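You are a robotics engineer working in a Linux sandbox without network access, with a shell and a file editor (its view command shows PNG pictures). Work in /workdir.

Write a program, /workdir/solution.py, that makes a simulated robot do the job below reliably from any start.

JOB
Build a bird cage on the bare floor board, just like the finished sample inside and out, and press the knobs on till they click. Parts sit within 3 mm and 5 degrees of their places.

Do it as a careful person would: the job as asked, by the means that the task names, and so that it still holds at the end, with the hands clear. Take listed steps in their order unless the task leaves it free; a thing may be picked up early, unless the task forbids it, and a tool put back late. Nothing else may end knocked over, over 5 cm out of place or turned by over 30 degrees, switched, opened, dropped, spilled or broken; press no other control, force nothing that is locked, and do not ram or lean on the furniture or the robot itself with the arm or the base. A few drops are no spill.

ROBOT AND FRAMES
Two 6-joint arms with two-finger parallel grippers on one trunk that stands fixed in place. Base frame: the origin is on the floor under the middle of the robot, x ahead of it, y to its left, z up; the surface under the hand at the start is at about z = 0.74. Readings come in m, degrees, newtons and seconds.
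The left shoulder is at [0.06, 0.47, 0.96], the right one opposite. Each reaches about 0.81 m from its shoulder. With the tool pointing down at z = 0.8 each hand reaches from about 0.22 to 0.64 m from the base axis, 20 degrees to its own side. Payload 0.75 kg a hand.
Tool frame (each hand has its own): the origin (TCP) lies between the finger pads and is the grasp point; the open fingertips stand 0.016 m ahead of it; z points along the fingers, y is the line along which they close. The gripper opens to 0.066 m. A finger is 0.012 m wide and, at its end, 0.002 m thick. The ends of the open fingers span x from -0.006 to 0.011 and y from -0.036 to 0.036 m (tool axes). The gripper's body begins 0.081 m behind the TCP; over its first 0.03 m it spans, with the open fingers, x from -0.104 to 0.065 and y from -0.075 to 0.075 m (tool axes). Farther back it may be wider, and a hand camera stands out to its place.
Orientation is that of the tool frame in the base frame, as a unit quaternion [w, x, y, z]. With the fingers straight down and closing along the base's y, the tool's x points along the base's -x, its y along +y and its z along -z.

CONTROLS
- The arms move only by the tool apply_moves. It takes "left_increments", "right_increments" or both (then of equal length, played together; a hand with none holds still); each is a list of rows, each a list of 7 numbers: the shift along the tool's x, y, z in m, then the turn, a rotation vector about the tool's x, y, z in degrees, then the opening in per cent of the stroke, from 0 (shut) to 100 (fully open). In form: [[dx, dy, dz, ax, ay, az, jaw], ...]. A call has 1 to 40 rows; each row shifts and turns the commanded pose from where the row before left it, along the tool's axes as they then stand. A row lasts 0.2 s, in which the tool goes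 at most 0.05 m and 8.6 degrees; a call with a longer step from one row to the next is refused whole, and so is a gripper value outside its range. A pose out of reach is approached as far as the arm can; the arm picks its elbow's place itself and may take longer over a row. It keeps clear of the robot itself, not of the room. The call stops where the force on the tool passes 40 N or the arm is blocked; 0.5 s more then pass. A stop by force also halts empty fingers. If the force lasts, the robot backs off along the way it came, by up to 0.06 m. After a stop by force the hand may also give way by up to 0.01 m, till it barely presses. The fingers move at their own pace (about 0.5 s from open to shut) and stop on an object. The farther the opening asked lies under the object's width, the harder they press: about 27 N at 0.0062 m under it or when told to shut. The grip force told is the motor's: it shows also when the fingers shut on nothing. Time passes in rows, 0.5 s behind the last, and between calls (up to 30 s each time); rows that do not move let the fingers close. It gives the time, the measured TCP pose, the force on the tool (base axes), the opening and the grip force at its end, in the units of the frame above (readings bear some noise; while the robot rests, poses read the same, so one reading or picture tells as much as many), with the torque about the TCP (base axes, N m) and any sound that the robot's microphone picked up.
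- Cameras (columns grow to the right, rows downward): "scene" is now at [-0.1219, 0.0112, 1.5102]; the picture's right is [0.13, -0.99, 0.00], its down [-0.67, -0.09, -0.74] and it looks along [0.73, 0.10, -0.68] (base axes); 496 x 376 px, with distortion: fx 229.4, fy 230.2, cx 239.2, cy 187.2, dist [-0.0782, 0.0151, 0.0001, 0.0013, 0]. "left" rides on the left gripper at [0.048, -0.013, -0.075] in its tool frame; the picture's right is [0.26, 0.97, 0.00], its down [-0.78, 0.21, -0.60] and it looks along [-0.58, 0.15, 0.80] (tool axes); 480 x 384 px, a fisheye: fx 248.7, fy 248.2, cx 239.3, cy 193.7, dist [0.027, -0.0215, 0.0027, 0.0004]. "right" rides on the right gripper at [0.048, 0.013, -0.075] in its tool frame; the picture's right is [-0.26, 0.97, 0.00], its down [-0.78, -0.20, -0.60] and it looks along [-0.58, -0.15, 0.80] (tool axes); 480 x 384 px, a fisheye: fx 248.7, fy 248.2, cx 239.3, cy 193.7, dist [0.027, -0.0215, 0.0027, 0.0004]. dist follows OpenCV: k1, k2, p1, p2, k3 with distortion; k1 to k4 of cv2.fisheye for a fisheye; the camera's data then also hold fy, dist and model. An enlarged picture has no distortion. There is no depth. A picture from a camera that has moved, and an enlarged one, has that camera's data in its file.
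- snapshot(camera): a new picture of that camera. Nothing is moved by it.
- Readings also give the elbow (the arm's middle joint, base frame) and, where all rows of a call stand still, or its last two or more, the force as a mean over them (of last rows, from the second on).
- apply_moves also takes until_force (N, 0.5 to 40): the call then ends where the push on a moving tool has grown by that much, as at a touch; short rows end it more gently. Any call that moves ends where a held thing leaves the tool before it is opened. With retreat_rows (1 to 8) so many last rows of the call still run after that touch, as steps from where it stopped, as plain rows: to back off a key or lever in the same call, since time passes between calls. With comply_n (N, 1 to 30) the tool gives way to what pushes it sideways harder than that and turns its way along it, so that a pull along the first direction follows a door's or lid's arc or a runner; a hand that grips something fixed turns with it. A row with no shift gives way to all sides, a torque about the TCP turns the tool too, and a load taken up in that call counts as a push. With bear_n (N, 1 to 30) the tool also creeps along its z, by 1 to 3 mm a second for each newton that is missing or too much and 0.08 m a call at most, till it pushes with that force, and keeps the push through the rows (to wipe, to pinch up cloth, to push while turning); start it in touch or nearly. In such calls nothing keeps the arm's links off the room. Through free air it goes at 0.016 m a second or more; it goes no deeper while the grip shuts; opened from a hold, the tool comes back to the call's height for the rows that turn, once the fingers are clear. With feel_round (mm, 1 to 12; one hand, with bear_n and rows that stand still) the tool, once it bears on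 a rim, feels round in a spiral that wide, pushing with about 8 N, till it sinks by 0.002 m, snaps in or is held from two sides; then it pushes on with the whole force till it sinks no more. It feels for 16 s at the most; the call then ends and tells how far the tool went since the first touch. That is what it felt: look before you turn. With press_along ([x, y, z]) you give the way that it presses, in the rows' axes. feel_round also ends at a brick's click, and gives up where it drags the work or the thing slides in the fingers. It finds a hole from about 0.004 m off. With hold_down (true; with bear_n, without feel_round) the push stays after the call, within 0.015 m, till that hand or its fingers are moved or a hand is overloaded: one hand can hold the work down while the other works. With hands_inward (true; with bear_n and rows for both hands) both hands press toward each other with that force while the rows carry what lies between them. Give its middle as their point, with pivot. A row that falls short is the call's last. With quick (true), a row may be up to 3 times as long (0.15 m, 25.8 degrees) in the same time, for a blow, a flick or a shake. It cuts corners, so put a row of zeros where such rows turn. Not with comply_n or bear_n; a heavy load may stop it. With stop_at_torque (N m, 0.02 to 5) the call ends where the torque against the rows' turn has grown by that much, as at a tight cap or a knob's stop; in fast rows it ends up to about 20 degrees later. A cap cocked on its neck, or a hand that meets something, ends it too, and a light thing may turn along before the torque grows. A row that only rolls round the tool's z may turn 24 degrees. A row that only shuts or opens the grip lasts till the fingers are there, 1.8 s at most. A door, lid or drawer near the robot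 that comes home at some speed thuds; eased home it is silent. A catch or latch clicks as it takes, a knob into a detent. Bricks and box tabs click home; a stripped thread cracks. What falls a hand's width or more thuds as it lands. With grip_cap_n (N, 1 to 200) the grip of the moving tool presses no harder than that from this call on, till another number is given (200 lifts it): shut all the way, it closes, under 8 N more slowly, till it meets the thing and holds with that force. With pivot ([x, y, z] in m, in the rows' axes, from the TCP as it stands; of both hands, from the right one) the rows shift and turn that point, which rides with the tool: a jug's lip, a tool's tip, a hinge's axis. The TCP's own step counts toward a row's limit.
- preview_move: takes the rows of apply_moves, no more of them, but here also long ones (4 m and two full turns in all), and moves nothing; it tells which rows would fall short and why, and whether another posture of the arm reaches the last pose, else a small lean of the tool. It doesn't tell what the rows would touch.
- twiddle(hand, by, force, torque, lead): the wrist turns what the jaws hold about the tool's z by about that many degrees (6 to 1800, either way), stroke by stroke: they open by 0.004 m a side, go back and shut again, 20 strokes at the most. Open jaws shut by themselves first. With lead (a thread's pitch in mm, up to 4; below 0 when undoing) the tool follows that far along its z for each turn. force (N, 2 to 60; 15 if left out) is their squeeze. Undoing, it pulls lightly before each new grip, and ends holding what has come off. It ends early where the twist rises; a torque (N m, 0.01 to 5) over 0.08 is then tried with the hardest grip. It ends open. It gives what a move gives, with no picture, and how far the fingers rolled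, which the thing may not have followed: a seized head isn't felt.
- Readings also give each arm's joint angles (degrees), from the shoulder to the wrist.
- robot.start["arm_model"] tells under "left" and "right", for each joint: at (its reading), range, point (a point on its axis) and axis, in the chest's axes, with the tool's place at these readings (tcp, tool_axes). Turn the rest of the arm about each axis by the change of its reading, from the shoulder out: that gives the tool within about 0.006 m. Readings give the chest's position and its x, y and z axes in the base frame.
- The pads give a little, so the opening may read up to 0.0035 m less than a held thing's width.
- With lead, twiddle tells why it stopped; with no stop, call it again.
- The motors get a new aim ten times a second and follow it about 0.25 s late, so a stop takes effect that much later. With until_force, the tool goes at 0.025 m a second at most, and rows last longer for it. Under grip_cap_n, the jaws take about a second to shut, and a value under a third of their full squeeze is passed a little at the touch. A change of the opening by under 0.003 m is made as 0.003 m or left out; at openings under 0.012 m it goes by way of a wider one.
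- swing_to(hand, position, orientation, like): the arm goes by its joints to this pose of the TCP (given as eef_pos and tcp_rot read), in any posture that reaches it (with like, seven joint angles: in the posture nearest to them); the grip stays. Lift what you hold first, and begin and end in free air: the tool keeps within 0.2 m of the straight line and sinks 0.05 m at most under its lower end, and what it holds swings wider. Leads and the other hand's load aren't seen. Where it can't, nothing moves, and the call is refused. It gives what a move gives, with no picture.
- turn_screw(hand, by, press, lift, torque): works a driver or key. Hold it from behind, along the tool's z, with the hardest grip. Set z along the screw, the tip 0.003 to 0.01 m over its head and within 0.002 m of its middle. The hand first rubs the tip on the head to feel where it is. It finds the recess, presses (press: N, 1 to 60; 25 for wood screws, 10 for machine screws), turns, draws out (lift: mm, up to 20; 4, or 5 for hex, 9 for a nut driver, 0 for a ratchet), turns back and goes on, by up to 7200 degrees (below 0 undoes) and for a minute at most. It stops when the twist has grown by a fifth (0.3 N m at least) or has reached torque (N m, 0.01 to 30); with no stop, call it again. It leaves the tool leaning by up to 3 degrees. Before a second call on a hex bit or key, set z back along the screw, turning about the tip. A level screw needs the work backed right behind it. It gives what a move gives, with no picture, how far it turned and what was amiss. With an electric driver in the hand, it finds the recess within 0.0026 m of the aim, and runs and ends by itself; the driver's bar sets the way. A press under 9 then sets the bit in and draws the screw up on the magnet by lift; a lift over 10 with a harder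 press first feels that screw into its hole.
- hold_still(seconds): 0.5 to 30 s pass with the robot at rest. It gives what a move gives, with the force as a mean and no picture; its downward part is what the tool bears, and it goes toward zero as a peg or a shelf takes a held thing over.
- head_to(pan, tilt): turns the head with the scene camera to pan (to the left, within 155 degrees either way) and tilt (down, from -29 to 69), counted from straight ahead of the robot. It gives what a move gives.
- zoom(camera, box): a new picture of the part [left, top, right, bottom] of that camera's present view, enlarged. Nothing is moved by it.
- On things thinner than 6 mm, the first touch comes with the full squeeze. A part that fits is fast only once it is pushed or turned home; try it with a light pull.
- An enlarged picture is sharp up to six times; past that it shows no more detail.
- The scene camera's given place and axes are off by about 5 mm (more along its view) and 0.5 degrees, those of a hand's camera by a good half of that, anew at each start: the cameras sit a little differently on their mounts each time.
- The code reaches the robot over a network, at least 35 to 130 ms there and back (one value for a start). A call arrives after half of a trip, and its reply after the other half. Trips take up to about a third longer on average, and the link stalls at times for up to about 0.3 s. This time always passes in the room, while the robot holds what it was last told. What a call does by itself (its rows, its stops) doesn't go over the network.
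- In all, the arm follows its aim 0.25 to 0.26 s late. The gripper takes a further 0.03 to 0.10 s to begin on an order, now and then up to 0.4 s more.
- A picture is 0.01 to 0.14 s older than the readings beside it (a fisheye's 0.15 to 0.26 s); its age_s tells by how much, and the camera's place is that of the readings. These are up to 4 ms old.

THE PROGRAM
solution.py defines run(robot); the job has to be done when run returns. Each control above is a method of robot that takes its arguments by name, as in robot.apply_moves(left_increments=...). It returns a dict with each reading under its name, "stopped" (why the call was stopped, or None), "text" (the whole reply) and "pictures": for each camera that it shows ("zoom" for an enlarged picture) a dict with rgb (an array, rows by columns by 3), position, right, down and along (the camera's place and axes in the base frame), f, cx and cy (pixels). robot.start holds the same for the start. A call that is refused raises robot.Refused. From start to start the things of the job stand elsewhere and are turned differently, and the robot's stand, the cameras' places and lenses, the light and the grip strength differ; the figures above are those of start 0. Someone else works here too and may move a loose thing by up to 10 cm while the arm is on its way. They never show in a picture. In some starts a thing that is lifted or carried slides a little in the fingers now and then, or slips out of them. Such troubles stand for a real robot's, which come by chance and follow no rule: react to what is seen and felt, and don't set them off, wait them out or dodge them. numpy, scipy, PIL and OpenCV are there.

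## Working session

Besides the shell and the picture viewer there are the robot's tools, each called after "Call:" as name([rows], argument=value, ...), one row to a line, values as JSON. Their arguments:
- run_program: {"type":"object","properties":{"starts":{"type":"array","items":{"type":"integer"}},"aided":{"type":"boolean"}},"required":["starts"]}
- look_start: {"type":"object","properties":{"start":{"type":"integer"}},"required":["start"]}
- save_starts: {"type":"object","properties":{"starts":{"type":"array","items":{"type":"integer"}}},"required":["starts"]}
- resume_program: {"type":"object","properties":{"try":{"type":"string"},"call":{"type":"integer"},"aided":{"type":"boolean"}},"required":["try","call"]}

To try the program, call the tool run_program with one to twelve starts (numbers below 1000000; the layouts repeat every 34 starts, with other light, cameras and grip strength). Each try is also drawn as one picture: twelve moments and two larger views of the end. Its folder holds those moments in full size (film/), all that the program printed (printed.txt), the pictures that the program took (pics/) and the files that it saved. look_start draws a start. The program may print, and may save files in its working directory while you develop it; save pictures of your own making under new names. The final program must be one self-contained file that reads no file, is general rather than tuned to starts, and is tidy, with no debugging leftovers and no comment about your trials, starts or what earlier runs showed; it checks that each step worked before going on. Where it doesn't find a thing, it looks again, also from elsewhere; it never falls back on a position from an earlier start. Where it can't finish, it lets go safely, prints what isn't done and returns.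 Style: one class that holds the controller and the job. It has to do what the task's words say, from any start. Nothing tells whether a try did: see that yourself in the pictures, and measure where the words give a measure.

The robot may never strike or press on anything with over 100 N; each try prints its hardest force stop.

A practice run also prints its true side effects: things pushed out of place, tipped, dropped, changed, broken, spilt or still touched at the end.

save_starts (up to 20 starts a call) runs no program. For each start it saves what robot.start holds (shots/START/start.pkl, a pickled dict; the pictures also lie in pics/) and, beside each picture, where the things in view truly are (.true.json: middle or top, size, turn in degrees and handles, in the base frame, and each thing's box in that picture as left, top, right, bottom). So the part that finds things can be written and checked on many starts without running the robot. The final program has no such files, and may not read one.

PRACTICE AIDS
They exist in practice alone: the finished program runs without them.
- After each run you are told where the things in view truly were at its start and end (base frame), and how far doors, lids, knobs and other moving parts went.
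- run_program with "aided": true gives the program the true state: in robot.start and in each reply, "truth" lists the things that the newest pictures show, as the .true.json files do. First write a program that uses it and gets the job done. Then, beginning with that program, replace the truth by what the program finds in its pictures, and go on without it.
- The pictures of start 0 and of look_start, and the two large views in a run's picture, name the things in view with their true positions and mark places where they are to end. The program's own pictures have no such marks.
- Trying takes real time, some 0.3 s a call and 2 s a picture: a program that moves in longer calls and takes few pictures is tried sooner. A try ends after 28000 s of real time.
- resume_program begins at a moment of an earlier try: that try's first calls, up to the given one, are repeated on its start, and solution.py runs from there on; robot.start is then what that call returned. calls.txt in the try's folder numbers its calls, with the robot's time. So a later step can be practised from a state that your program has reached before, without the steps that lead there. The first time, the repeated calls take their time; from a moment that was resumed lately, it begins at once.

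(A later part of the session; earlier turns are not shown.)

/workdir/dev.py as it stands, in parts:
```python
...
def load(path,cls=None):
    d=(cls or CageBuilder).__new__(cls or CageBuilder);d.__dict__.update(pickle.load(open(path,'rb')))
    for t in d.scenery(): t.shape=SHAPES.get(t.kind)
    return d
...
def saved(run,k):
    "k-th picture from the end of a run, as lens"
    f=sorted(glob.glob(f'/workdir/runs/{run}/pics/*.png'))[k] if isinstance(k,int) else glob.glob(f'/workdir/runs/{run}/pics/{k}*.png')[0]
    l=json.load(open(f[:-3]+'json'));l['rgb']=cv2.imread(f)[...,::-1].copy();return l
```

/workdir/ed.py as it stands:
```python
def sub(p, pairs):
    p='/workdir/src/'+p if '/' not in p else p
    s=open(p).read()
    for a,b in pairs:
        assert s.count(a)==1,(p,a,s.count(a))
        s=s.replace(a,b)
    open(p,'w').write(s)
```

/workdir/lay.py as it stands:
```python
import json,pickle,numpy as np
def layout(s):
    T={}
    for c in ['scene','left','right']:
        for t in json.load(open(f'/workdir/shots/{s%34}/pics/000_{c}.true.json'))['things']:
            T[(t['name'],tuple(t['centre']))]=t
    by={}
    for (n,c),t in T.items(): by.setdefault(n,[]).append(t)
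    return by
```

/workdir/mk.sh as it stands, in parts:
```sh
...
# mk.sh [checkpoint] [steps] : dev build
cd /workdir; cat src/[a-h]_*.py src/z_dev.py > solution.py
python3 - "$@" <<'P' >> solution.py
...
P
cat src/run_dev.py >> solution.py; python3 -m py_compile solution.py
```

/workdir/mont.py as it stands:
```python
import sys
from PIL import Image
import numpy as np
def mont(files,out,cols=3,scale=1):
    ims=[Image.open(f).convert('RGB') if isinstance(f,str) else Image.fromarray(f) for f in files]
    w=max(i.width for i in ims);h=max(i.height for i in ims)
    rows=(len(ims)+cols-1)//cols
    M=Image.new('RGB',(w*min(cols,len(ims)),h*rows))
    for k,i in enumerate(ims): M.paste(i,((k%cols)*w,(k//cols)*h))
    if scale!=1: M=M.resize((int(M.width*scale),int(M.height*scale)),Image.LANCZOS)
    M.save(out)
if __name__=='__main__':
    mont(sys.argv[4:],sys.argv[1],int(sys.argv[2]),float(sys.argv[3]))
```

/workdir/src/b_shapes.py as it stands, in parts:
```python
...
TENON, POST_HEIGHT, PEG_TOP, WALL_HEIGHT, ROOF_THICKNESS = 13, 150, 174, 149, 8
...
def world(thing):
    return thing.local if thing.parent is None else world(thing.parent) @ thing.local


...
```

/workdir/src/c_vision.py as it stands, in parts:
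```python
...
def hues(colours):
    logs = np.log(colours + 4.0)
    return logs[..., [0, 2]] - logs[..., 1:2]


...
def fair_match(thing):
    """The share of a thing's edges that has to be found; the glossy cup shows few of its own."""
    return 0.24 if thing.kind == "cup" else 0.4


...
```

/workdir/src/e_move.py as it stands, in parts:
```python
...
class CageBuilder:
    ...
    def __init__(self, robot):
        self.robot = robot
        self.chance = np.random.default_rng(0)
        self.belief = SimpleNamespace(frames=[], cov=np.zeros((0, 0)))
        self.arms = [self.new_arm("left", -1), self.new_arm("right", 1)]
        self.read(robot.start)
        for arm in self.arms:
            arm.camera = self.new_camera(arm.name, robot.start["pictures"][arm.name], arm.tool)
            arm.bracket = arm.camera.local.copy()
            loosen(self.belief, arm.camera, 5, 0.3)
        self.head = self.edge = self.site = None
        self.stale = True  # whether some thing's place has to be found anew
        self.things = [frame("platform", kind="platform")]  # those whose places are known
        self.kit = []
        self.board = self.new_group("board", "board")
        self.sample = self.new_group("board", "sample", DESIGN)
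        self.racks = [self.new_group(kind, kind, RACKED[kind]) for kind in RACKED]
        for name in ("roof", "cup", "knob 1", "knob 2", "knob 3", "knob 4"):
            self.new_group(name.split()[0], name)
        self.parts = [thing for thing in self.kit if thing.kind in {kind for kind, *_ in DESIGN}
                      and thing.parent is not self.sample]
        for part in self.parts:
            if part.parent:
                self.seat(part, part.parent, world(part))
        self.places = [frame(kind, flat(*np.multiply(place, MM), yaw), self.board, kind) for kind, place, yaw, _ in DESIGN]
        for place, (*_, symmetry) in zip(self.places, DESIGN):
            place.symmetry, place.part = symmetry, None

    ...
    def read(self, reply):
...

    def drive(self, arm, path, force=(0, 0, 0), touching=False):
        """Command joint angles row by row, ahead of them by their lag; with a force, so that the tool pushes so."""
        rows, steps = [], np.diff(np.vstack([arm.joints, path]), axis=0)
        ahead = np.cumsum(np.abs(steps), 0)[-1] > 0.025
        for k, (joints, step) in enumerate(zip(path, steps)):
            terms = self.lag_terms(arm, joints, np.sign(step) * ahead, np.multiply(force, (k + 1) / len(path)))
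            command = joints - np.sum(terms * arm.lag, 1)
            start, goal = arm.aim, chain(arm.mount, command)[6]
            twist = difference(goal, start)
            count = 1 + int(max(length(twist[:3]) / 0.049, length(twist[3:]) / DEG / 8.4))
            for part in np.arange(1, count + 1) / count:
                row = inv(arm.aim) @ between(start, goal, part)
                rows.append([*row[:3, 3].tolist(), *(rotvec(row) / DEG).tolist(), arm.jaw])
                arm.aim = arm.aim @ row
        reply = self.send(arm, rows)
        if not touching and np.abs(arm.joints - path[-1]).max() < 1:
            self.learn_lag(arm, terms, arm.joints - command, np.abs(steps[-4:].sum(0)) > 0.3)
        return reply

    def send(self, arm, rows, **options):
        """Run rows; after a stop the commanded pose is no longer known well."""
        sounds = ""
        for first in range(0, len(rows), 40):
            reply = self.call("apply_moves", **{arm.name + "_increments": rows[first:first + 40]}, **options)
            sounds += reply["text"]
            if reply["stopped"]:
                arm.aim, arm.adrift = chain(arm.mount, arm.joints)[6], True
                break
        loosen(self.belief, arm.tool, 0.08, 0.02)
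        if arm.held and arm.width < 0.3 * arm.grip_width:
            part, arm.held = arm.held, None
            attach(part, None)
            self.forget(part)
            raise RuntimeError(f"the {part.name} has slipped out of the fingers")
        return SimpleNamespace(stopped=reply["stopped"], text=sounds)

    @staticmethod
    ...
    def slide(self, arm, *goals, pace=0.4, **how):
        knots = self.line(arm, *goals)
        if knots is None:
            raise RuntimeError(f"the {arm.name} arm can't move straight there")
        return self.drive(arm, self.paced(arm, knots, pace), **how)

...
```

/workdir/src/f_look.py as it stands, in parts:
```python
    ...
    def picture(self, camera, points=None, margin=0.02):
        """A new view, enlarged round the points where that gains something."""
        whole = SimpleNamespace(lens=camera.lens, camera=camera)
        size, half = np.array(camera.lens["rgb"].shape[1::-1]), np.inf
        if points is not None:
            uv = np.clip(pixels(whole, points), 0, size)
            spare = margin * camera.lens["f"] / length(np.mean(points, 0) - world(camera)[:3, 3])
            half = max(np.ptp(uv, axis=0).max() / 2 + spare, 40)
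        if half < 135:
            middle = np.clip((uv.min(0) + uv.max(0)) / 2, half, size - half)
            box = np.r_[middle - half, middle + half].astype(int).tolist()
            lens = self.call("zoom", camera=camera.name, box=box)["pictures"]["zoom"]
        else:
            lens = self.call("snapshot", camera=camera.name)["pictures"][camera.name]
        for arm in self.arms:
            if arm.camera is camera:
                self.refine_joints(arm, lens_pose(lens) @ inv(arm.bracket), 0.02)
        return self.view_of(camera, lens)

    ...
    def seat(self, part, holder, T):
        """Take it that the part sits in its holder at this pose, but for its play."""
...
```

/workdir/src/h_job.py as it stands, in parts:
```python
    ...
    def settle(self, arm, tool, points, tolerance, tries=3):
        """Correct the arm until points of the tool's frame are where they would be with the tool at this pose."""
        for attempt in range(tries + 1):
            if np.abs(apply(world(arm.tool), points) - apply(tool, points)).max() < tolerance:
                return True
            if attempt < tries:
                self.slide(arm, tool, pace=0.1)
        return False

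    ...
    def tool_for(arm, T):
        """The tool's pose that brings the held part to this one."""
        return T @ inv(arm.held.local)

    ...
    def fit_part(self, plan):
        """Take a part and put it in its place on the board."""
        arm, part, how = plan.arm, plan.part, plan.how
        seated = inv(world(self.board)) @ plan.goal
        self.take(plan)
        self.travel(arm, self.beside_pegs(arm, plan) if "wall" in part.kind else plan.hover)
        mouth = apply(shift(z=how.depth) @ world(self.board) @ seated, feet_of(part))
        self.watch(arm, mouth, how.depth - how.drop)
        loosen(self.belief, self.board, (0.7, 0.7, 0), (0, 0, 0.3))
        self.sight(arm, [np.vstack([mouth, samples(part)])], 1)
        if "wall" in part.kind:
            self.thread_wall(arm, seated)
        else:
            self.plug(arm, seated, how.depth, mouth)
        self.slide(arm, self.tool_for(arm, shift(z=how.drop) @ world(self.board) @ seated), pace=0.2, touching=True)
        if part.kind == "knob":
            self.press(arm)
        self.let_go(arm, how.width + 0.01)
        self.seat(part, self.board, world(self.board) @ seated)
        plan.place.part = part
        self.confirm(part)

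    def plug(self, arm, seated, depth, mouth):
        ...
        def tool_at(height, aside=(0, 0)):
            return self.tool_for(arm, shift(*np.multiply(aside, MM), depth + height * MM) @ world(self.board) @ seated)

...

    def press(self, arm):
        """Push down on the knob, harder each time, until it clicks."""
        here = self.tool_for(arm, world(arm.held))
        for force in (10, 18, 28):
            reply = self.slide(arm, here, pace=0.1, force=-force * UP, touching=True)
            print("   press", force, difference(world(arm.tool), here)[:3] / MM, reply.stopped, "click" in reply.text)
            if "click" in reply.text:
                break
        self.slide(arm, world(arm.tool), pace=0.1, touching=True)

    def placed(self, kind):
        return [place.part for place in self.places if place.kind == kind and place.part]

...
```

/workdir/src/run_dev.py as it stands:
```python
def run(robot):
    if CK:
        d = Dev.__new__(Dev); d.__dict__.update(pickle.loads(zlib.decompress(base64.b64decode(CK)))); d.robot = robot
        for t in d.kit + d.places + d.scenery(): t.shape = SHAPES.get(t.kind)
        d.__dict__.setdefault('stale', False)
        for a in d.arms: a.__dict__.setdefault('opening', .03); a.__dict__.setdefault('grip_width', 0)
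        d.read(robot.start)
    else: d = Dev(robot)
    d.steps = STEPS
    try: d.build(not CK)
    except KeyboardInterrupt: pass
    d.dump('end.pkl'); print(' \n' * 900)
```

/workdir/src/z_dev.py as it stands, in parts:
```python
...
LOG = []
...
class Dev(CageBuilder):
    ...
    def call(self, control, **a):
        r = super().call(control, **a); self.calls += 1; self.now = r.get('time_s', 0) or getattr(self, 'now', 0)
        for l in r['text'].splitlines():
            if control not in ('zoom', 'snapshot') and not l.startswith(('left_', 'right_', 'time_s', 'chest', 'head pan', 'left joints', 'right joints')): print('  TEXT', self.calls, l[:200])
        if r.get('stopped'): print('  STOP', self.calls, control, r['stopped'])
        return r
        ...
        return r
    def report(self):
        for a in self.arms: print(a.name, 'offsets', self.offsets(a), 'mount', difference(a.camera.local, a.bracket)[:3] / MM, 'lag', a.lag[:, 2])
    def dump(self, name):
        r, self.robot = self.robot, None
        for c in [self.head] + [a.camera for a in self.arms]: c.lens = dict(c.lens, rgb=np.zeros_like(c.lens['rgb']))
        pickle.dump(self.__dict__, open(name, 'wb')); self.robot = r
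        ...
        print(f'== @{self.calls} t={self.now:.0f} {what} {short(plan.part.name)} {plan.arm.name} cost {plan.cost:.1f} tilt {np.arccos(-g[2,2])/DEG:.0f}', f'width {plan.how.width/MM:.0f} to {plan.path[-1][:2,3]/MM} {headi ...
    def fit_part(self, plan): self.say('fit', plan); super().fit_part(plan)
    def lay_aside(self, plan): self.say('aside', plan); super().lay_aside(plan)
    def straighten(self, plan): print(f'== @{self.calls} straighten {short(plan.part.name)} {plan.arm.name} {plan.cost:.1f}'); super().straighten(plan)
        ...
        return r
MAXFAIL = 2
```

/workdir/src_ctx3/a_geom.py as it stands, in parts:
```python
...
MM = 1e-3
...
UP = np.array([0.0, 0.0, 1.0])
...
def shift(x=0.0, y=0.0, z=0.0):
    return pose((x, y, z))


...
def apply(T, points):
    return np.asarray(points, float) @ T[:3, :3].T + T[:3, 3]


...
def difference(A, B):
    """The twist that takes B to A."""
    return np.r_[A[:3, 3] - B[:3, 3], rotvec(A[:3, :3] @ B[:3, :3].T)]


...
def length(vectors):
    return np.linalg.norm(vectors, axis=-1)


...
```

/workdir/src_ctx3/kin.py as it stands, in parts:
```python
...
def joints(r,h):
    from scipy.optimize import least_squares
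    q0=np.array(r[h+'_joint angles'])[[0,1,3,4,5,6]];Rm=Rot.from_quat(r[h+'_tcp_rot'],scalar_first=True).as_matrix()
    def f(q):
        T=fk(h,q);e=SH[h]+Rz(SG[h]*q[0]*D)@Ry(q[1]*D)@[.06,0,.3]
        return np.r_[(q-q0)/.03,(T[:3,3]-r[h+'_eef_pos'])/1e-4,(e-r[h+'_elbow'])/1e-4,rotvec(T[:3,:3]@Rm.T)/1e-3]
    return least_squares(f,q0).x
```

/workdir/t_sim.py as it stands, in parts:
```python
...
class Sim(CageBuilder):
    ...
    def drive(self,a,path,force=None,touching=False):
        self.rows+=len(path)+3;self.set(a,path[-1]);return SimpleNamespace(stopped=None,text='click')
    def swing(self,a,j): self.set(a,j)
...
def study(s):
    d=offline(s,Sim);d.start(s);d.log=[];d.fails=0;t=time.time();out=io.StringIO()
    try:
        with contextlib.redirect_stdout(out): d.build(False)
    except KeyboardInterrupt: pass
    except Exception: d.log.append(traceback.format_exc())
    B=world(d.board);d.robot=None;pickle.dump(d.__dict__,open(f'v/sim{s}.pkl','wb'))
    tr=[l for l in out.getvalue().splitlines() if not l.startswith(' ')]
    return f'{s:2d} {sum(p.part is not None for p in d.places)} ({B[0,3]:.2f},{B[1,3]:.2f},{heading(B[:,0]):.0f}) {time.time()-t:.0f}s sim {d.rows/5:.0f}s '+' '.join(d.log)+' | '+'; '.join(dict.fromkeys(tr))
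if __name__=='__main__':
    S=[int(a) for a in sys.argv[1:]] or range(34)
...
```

View /workdir/m.png

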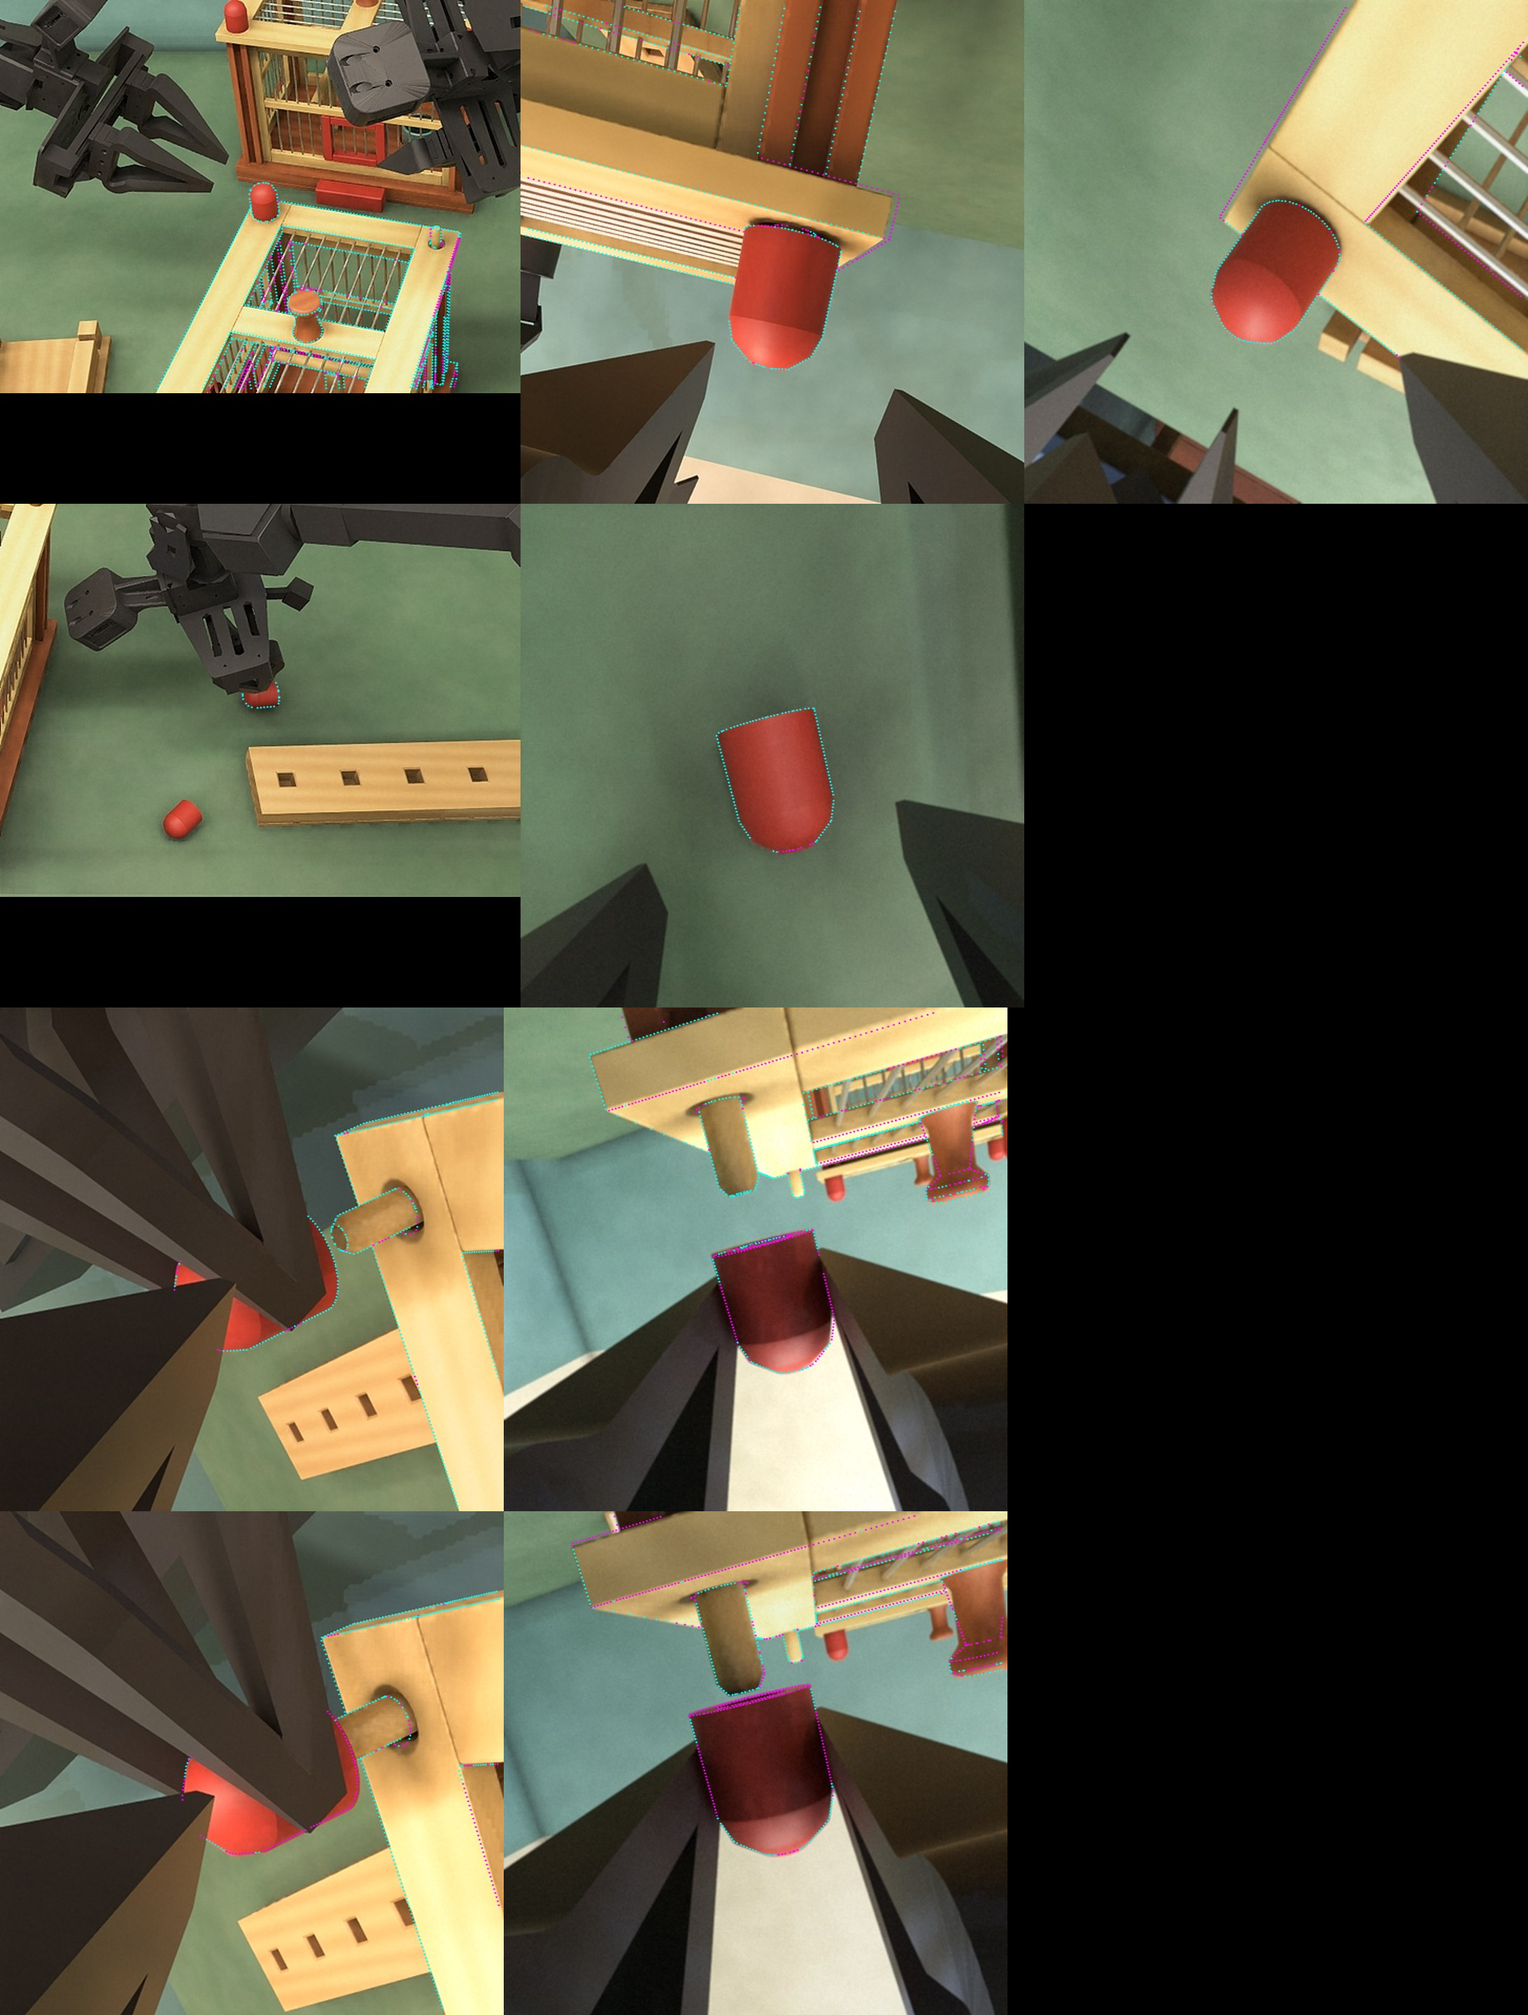

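```bash
cd /workdir && ls runs/019_start1/*.pkl; ls runs/019_start1/pics | tail -8; python3 - <<'E'
from dev import *
l=saved('019_start1',-1) 
fs=sorted(glob.glob('runs/019_start1/pics/*.png'))[-6:]
for f in fs:
    im=cv2.imread(f)[...,::-1].astype(np.float32)
    b=cv2.blur(im,(5,5));m=(b[...,0]>1.8*b[...,1])&(b[...,0]>25)&(b[...,2]>.7*b[...,1])
    if m.sum()>500:
        c=b[m];o=np.argsort(c[:,0])
        print(f,[ (c[o[int(k*len(o))]].round().astype(int).tolist(),hues(c[o[int(k*len(o))]]).round(2).tolist()) for k in (.05,.2,.4,.6,.9)])
d=load('runs/019_start1/end.pkl');print([a.camera.tint for a in d.arms],d.head.tint)
E
```

```text
runs/019_start1/ck539.pkl
runs/019_start1/ck555.pkl
runs/019_start1/ck607.pkl
runs/019_start1/ck644.pkl
runs/019_start1/ck668.pkl
runs/019_start1/end.pkl
runs/019_start1/fail666.pkl
716_zoom.json
716_zoom.png
717_zoom.json
717_zoom.png
719_zoom.json
719_zoom.png
720_zoom.json
720_zoom.png
runs/019_start1/pics/704_zoom.png [([102, 36, 26], [0.9900000095367432, -0.28999999165534973]), ([131, 44, 32], [1.0399999618530273, -0.2800000011920929]), ([156, 86, 62], [0.5699999928474426, -0.3100000023841858]), ([183, 96, 72], [0.6299999952316284, -0.27000001072883606]), ([217, 77, 60], [1.0, -0.23999999463558197])]
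runs/019_start1/pics/705_zoom.png [([118, 45, 34], [0.9100000262260437, -0.25999999046325684]), ([140, 57, 45], [0.8700000047683716, -0.20999999344348907]), ([157, 53, 42], [1.0399999618530273, -0.2199999988079071]), ([170, 64, 52], [0.9399999976158142, -0.20000000298023224]), ([180, 77, 66], [0.8199999928474426, -0.14000000059604645])]
runs/019_start1/pics/716_zoom.png [([91, 39, 28], [0.7900000214576721, -0.30000001192092896]), ([126, 54, 41], [0.8100000023841858, -0.25999999046325684]), ([176, 69, 55], [0.8999999761581421, -0.20999999344348907]), ([197, 62, 46], [1.1100000143051147, -0.27000001072883606]), ([220, 73, 55], [1.059999942779541, -0.2800000011920929])]
runs/019_start1/pics/717_zoom.png [([39, 18, 16], [0.6499999761581421, -0.10999999940395355]), ([70, 26, 22], [0.8999999761581421, -0.17000000178813934]), ([88, 31, 24], [0.9599999785423279, -0.23000000417232513]), ([98, 43, 38], [0.7799999713897705, -0.10000000149011612]), ([168, 80, 70], [0.7200000286102295, -0.11999999731779099])]
runs/019_start1/pics/719_zoom.png [([122, 55, 39], [0.75, -0.3199999928474426]), ([176, 75, 61], [0.8199999928474426, -0.20000000298023224]), ([220, 103, 87], [0.7400000095367432, -0.1599999964237213]), ([240, 77, 57], [1.100000023841858, -0.2800000011920929]), ([255, 111, 90], [0.8100000023841858, -0.20000000298023224])]
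runs/019_start1/pics/720_zoom.png [([35, 10, 8], [1.0099999904632568, -0.1599999964237213]), ([62, 27, 25], [0.7699999809265137, -0.07000000029802322]), ([78, 26, 20], [0.9900000095367432, -0.23999999463558197]), ([85, 44, 32], [0.6200000047683716, -0.28999999165534973]), ([143, 67, 62], [0.7300000190734863, -0.07999999821186066])]
[array([ 0.13, -0.07]), array([0.06, 0.01])] [ 0.05 -0.06]
```

```bash
cd /workdir && python3 - <<'E'
from ed import sub
sub('f_look.py',[('''            spare = margin * camera.lens["f"] / length(np.mean(points, 0) - world(camera)[:3, 3])
            half = max(np.ptp(uv, axis=0).max() / 2 + spare, 40)
''','''            scale = camera.lens["f"] / length(np.mean(points, 0) - world(camera)[:3, 3])
            half = max(np.ptp(uv, axis=0).max() / 2 + margin * scale, 0.045 * scale, 40)
''')])
sub('c_vision.py',[('''    """The share of a thing's edges that has to be found; the glossy cup shows few of its own."""
    return 0.24 if thing.kind == "cup" else 0.4
''','''    """The share of a thing's edges that has to be found; the glossy cup and a knob in the fingers show few."""
    return {"cup": 0.24, "knob": 0.28}.get(thing.kind, 0.4)
''')])
sub('h_job.py',[
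('''        self.slide(arm, self.tool_for(arm, shift(z=how.drop) @ world(self.board) @ seated), pace=0.2, touching=True)
''','''        self.slide(arm, self.tool_for(arm, shift(z=how.drop) @ self.home_of(part, seated)), pace=0.2, touching=True)
'''),
("        self.seat(part, self.board, world(self.board) @ seated)\n","        self.seat(part, self.board, self.home_of(part, seated))\n"),
("depth + height * MM) @ world(self.board) @ seated)","depth + height * MM) @ self.home_of(part, seated))"),
("    def fit_part(self, plan):\n",'''    def home_of(self, part, seated):
        """A part's pose when it is seated so on the board; the roof and the knobs go where their pegs stand."""
        T = world(self.board) @ seated
        if part.kind in ("roof", "knob"):
            pegs = np.array([apply(world(post), UP * PEG_TOP * MM)[:2] for post in self.placed("post")])
            T[:2, 3] = pegs.mean(0) if part.kind == "roof" else pegs[length(pegs - T[:2, 3]).argmin()]
        return T

    def fit_part(self, plan):
'''),
('''        for force in (10, 18, 28):
            reply = self.slide(arm, here, pace=0.1, force=-force * UP, touching=True)
''','''        for force in (10, 18, 26, 34, 42):
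            reply = self.slide(arm, shift(z=-0.002) @ self.tool_for(arm, world(arm.held)), pace=0.1, force=-force * UP, touching=True)
            print("   force", self.last[arm.name + "_force"], arm.width)
'''),
])
sub('z_dev.py',[("self.calls += 1; self.now","self.calls += 1; self.last = {k: v for k, v in r.items() if k != 'pictures'}; self.now")])
E
./mk.sh runs/019_start1/ck644.pkl 2
```

```text
(no output)
```

Call:
resume_program(try="019_start1", call=644)

```text
start 1: the program ran to its end; ended at 1018 s after 79 calls; force stops 1, the hardest at 40 N; side effects: none; picture: runs/020_start1/film.png
truly, at the start (base frame, m): cage floor board middle [0.508, -0.021, 0.75], turned -100.0 degrees; cage post middle [0.332, -0.259, 0.84], turned -88.0 degrees; cage post middle [0.334, -0.309, 0.84], turned -88.0 degrees; cage post middle [0.335, -0.359, 0.84], turned -88.0 degrees; cage post middle [0.337, -0.409, 0.84], turned -88.0 degrees; short cage wall middle [0.297, 0.321, 0.822], turned -85.0 degrees; short cage wall middle [0.367, 0.327, 0.822], turned -85.0 degrees; cage door wall middle [0.437, 0.332, 0.822], turned -85.0 degrees; long cage wall middle [0.506, 0.338, 0.822], turned -85.0 degrees; bird perch middle [0.33, -0.209, 0.788], turned -88.0 degrees; seed cup middle [0.311, -0.033, 0.756], turned 176.0 degrees; cage roof middle [0.562, -0.377, 0.76], turned 87.0 degrees; corner knob middle [0.47, 0.188, 0.75], turned 84.0 degrees; corner knob middle [0.298, -0.124, 0.75], turned 135.0 degrees; corner knob middle [0.416, -0.202, 0.75], turned 96.0 degrees; corner knob middle [0.289, 0.088, 0.75], turned -138.0 degrees
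truly, at the end (base frame, m): cage floor board middle [0.389, 0.087, 0.75], turned 167.0 degrees; cage post middle [0.298, 0.169, 0.841], turned 77.0 degrees; cage post middle [0.477, -0.013, 0.841], turned -13.0 degrees; cage post middle [0.266, 0.037, 0.84], turned -13.0 degrees; cage post middle [0.509, 0.119, 0.84], turned -103.0 degrees; short cage wall middle [0.282, 0.103, 0.834], turned -103.0 degrees; short cage wall middle [0.493, 0.053, 0.834], turned -103.0 degrees; cage door wall middle [0.404, 0.144, 0.834], turned -13.0 degrees; long cage wall middle [0.372, 0.012, 0.834], turned -13.0 degrees; bird perch middle [0.431, 0.068, 0.788], turned 166.0 degrees; seed cup middle [0.336, 0.09, 0.762], turned -120.0 degrees; cage roof middle [0.388, 0.078, 0.931], turned 167.0 degrees; corner knob middle [0.47, 0.188, 0.75], turned 84.0 degrees; corner knob middle [0.478, -0.013, 0.932], turned -69.0 degrees; corner knob middle [0.266, 0.037, 0.932], turned 163.0 degrees; corner knob middle [0.508, 0.119, 0.933], turned 58.0 degrees
s stopped in row 2 (right hand): the force on the tool passed its limit at 40 N (the readings are from after the stop); the commanded pose is now the measured one
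   force [-2.5, -2.1, 1.1] 0.0198
   press 42 [ 9.07  3.34 -1.32] stopped in row 2 (right hand): the force on the tool passed its limit at 40 N (the readings are from after the stop); the commanded pose is now the measured one False
  TEXT 718 stops so far: 1, the hardest at 40 N
  TEXT 719 stops so far: 1, the hardest at 40 N
  TEXT 720 stops so far: 1, the hardest at 40 N
  [152@723] match scene+left+right ok knob 1:0.77/243 board:0.72/61 perch 1/postR:0.82/119 all 0.61 strain 3.2 moved [0.62 0.3  0.93] [-0.21  0.18  0.1 ] 0.5s
```

```bash
cd /workdir; cat runs/020_start1/printed.txt | cut -c1-200 | grep -v '^ *$' | head -80
```

```text
== @647 t=898 fit knob 3 right cost 2.5 tilt 20 to [263.21  35.85 918.  ]
  [139@652] best_of scene+right knob 3 n=8 worth 0.83 at [ 411.36 -204.51  750.5 ] 96 0.5s
   jaws @656 0 -> 19.8
  [140@662] match left+right ok knob 3:0.44/286 board:0.00/0 perch 1/postR:0.00/0 all 0.62 strain 6.3 moved [-0.63 -0.28 -1.16] [-0.17  0.04 -0.08] 0.3s
  [141@665] match left+right ok knob 3:0.43/297 board:0.00/0 perch 1/postR:0.00/0 all 0.57 strain 4.2 moved [-0.05  0.01  0.06] [-0.07 -0.06  0.01] 0.3s
  [142@668] match left+right ok knob 3:0.52/274 board:0.00/0 perch 1/postR:0.00/0 all 0.59 strain 2.2 moved [ 0.08 -0.09 -0.09] [-0.01 -0.02  0.05] 0.3s
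   plug off -12.0 [0.66 0.2  3.98] [-0.24 -0.08 -0.05] tool [ 0.66 -0.13 -5.03]
   force [-2.1, -7.9, 10.4] 0.0198
   press 10 [ 0.7  0.7 -0.3] None False
  TEXT 671 heard: snap
   force [-0.6, 7.8, 14.3] 0.0198
   press 18 [ 1.27  2.62 -1.28] None False
   force [-3.2, -9.9, 21.6] 0.0198
   press 26 [ 1.89  3.3  -4.71] None False
   force [-5.8, -13.1, 29.9] 0.0198
   press 34 [ 2.48  3.96 -4.6 ] None False
   force [-3.4, -5.1, 36.6] 0.0198
   press 42 [ 2.64  4.09 -4.69] None False
  [143@680] match scene+left+right ok knob 3:0.80/294 board:0.87/90 perch 1/postR:0.75/143 all 0.70 strain 4.4 moved [1.24 0.82 0.31] [-0.08 -0.02 -0.1 ] 0.7s
== @683 t=952 fit knob 1 right cost 3.2 tilt 0 to [472.15 -16.3  918.  ]
  [144@689] best_of scene+right knob 1 n=8 worth 0.82 at [ 293.29 -126.17  750.5 ] 136 0.5s
   jaws @694 0 -> 19.8
  [145@700] match scene+left+right ok knob 1:0.55/370 board:0.71/35 perch 1/postR:0.87/86 all 0.65 strain 3.9 moved [ 0.35 -0.46  0.72] [-0.13  0.24 -0.09] 0.4s
  [146@704] match scene+left+right ok knob 1:0.38/376 board:0.76/39 perch 1/postR:0.87/89 all 0.62 strain 3.7 moved [ 0.26 -0.09  0.18] [ 0.25 -0.01 -0.06] 0.4s
  [147@704] match scene+left+right ok knob 1:0.38/375 board:0.76/39 perch 1/postR:0.87/89 all 0.62 strain 3.2 moved [0.28 0.02 0.22] [ 0.7   0.   -0.14] 0.4s
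  [148@704] match scene+left+right ok knob 1:0.39/376 board:0.76/39 perch 1/postR:0.87/89 all 0.62 strain 3.2 moved [0.29 0.03 0.22] [ 0.74 -0.01 -0.43] 0.4s
  [149@711] match scene+left+right ok knob 1:0.40/312 board:0.75/49 perch 1/postR:0.85/101 all 0.57 strain 2.4 moved [-0.24  0.1  -0.1 ] [0.51 0.09 0.  ] 0.5s
  [150@711] match scene+left+right ok knob 1:0.39/309 board:0.75/49 perch 1/postR:0.86/101 all 0.58 strain 2.3 moved [-0.24  0.13 -0.11] [ 0.68  0.07 -0.04] 0.5s
  [151@711] match scene+left+right ok knob 1:0.38/309 board:0.75/49 perch 1/postR:0.86/101 all 0.57 strain 2.2 moved [-0.23  0.15 -0.11] [ 0.78  0.   -0.29] 0.5s
   plug off -9.0 [-1.14 -0.63  6.96] [ 0.05 -0.42 -0.31] tool [ 0.13 -1.12 -2.11]
   force [-14.2, -7.3, 9.4] 0.0198
   press 10 [ 1.76  0.85 -0.14] None False
   force [-3.8, -2.2, 13.5] 0.0198
   press 18 [ 2.91  2.5  -0.28] None False
  TEXT 715 heard: snap
   force [-13.3, -8.8, 22.3] 0.0198
   press 26 [ 3.49  4.17 -1.35] None False
   force [-16.0, -12.0, 28.4] 0.0198
   press 34 [ 4.71  3.98 -1.45] None False
  TEXT 717 stops so far: 1, the hardest at 40 N
  TEXT 717 stopped in row 2 (right hand): the force on the tool passed its limit at 40 N (the readings are from after the stop); the commanded pose is now the measured one
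  STOP 717 apply_moves stopped in row 2 (right hand): the force on the tool passed its limit at 40 N (the readings are from after the stop); the commanded pose is now the measured one
   force [-2.5, -2.1, 1.1] 0.0198
   press 42 [ 9.07  3.34 -1.32] stopped in row 2 (right hand): the force on the tool passed its limit at 40 N (the readings are from after the stop); the commanded pose is now the measured one False
  TEXT 718 stops so far: 1, the hardest at 40 N
  TEXT 719 stops so far: 1, the hardest at 40 N
  TEXT 720 stops so far: 1, the hardest at 40 N
  [152@723] match scene+left+right ok knob 1:0.77/243 board:0.72/61 perch 1/postR:0.82/119 all 0.61 strain 3.2 moved [0.62 0.3  0.93] [-0.21  0.18  0.1 ] 0.5s
```

```bash
cd /workdir
python3 - <<'E'
from ed import sub
s=open('src/h_job.py').read()
a=s.index("    def press(self, arm):");b=s.index("    def placed(self")
s=s[:a]+'''    def press(self, arm, knob):
        """Push down on the knob in the fingers, harder each time, until it is heard to click."""
        goal = shift(z=-0.002) @ world(arm.tool)
        for force in (14, 21, 28, 34):
            if knob in self.clicked or self.slide(arm, goal, pace=0.1, force=-force * UP, touching=True):
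                break
            print("   press", force, difference(world(arm.tool), goal)[:3] / MM, self.last[arm.name + "_force"])
        self.slide(arm, world(arm.tool), pace=0.1, touching=True)

'''+s[b:]
open('src/h_job.py','w').write(s)
sub('h_job.py',[("            self.press(arm)\n","            self.press(arm, part)\n")])
sub('e_move.py',[
('''        """Run rows; after a stop the commanded pose is no longer known well."""
        sounds = ""
''','''        """Run rows, and tell whether they were stopped; the commanded pose is then no longer known well."""
'''),
('''            sounds += reply["text"]
''','''            if arm.held and any(sound in reply["text"] for sound in ("snap", "click")):
                self.clicked.append(arm.held)
'''),
('''        return SimpleNamespace(stopped=reply["stopped"], text=sounds)
''','''        return bool(reply["stopped"])
'''),
('''        reply = self.send(arm, rows)
''','''        stopped = self.send(arm, rows)
'''),
('''np.abs(steps[-4:].sum(0)) > 0.3)
        return reply''','''np.abs(steps[-4:].sum(0)) > 0.3)
        return stopped'''),
("        self.kit = []\n","        self.kit, self.clicked = [], []\n"),
])
sub('z_dev.py',[("    def report(self):",'''    def drive(self, arm, path, force=(0, 0, 0), touching=False):
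        j0, aim0 = arm.joints.copy(), arm.aim.copy()
        r = super().drive(arm, path, force, touching)
        LOG.append(dict(arm=arm.name, j0=j0, aim0=aim0, path=path, force=np.array(force), touching=touching, j1=arm.joints.copy(), aim1=arm.aim.copy(), held=arm.held and arm.held.kind, stopped=r, call=self.calls, lag=arm.lag.copy(), f=self.last[arm.name + '_force']))
        return r
    def report(self):'''),("MAXFAIL = 2","MAXFAIL = 7"),("'left joints', 'right joints'","'left joints', 'right joints', 'stops so far', 'stopped in'")])
sub('run_dev.py',[("d.__dict__.setdefault('stale', False)","d.__dict__.setdefault('stale', False); d.__dict__.setdefault('clicked', [])"),
("    d.dump('end.pkl');","    except Exception:\n        import traceback; traceback.print_exc(file=sys.stdout)\n    print('END', sum(p.part is not None for p in d.places), 'clicked', len(d.clicked), 'fails', d.fails, 'cpu', round(time.process_time()))\n    pickle.dump(LOG, open('drives.pkl', 'wb'))\n    d.dump('end.pkl');")])
sub('/workdir/t_sim.py',[("return SimpleNamespace(stopped=None,text='click')","return False")])
E
cat > show.sh <<'E'
#!/bin/bash
# show.sh run : short log
grep -v "^  \[" /workdir/runs/$1/printed.txt | grep -v '^ *$' | cut -c1-${2:-170}
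E
./mk.sh
```

```text
(no output)
```

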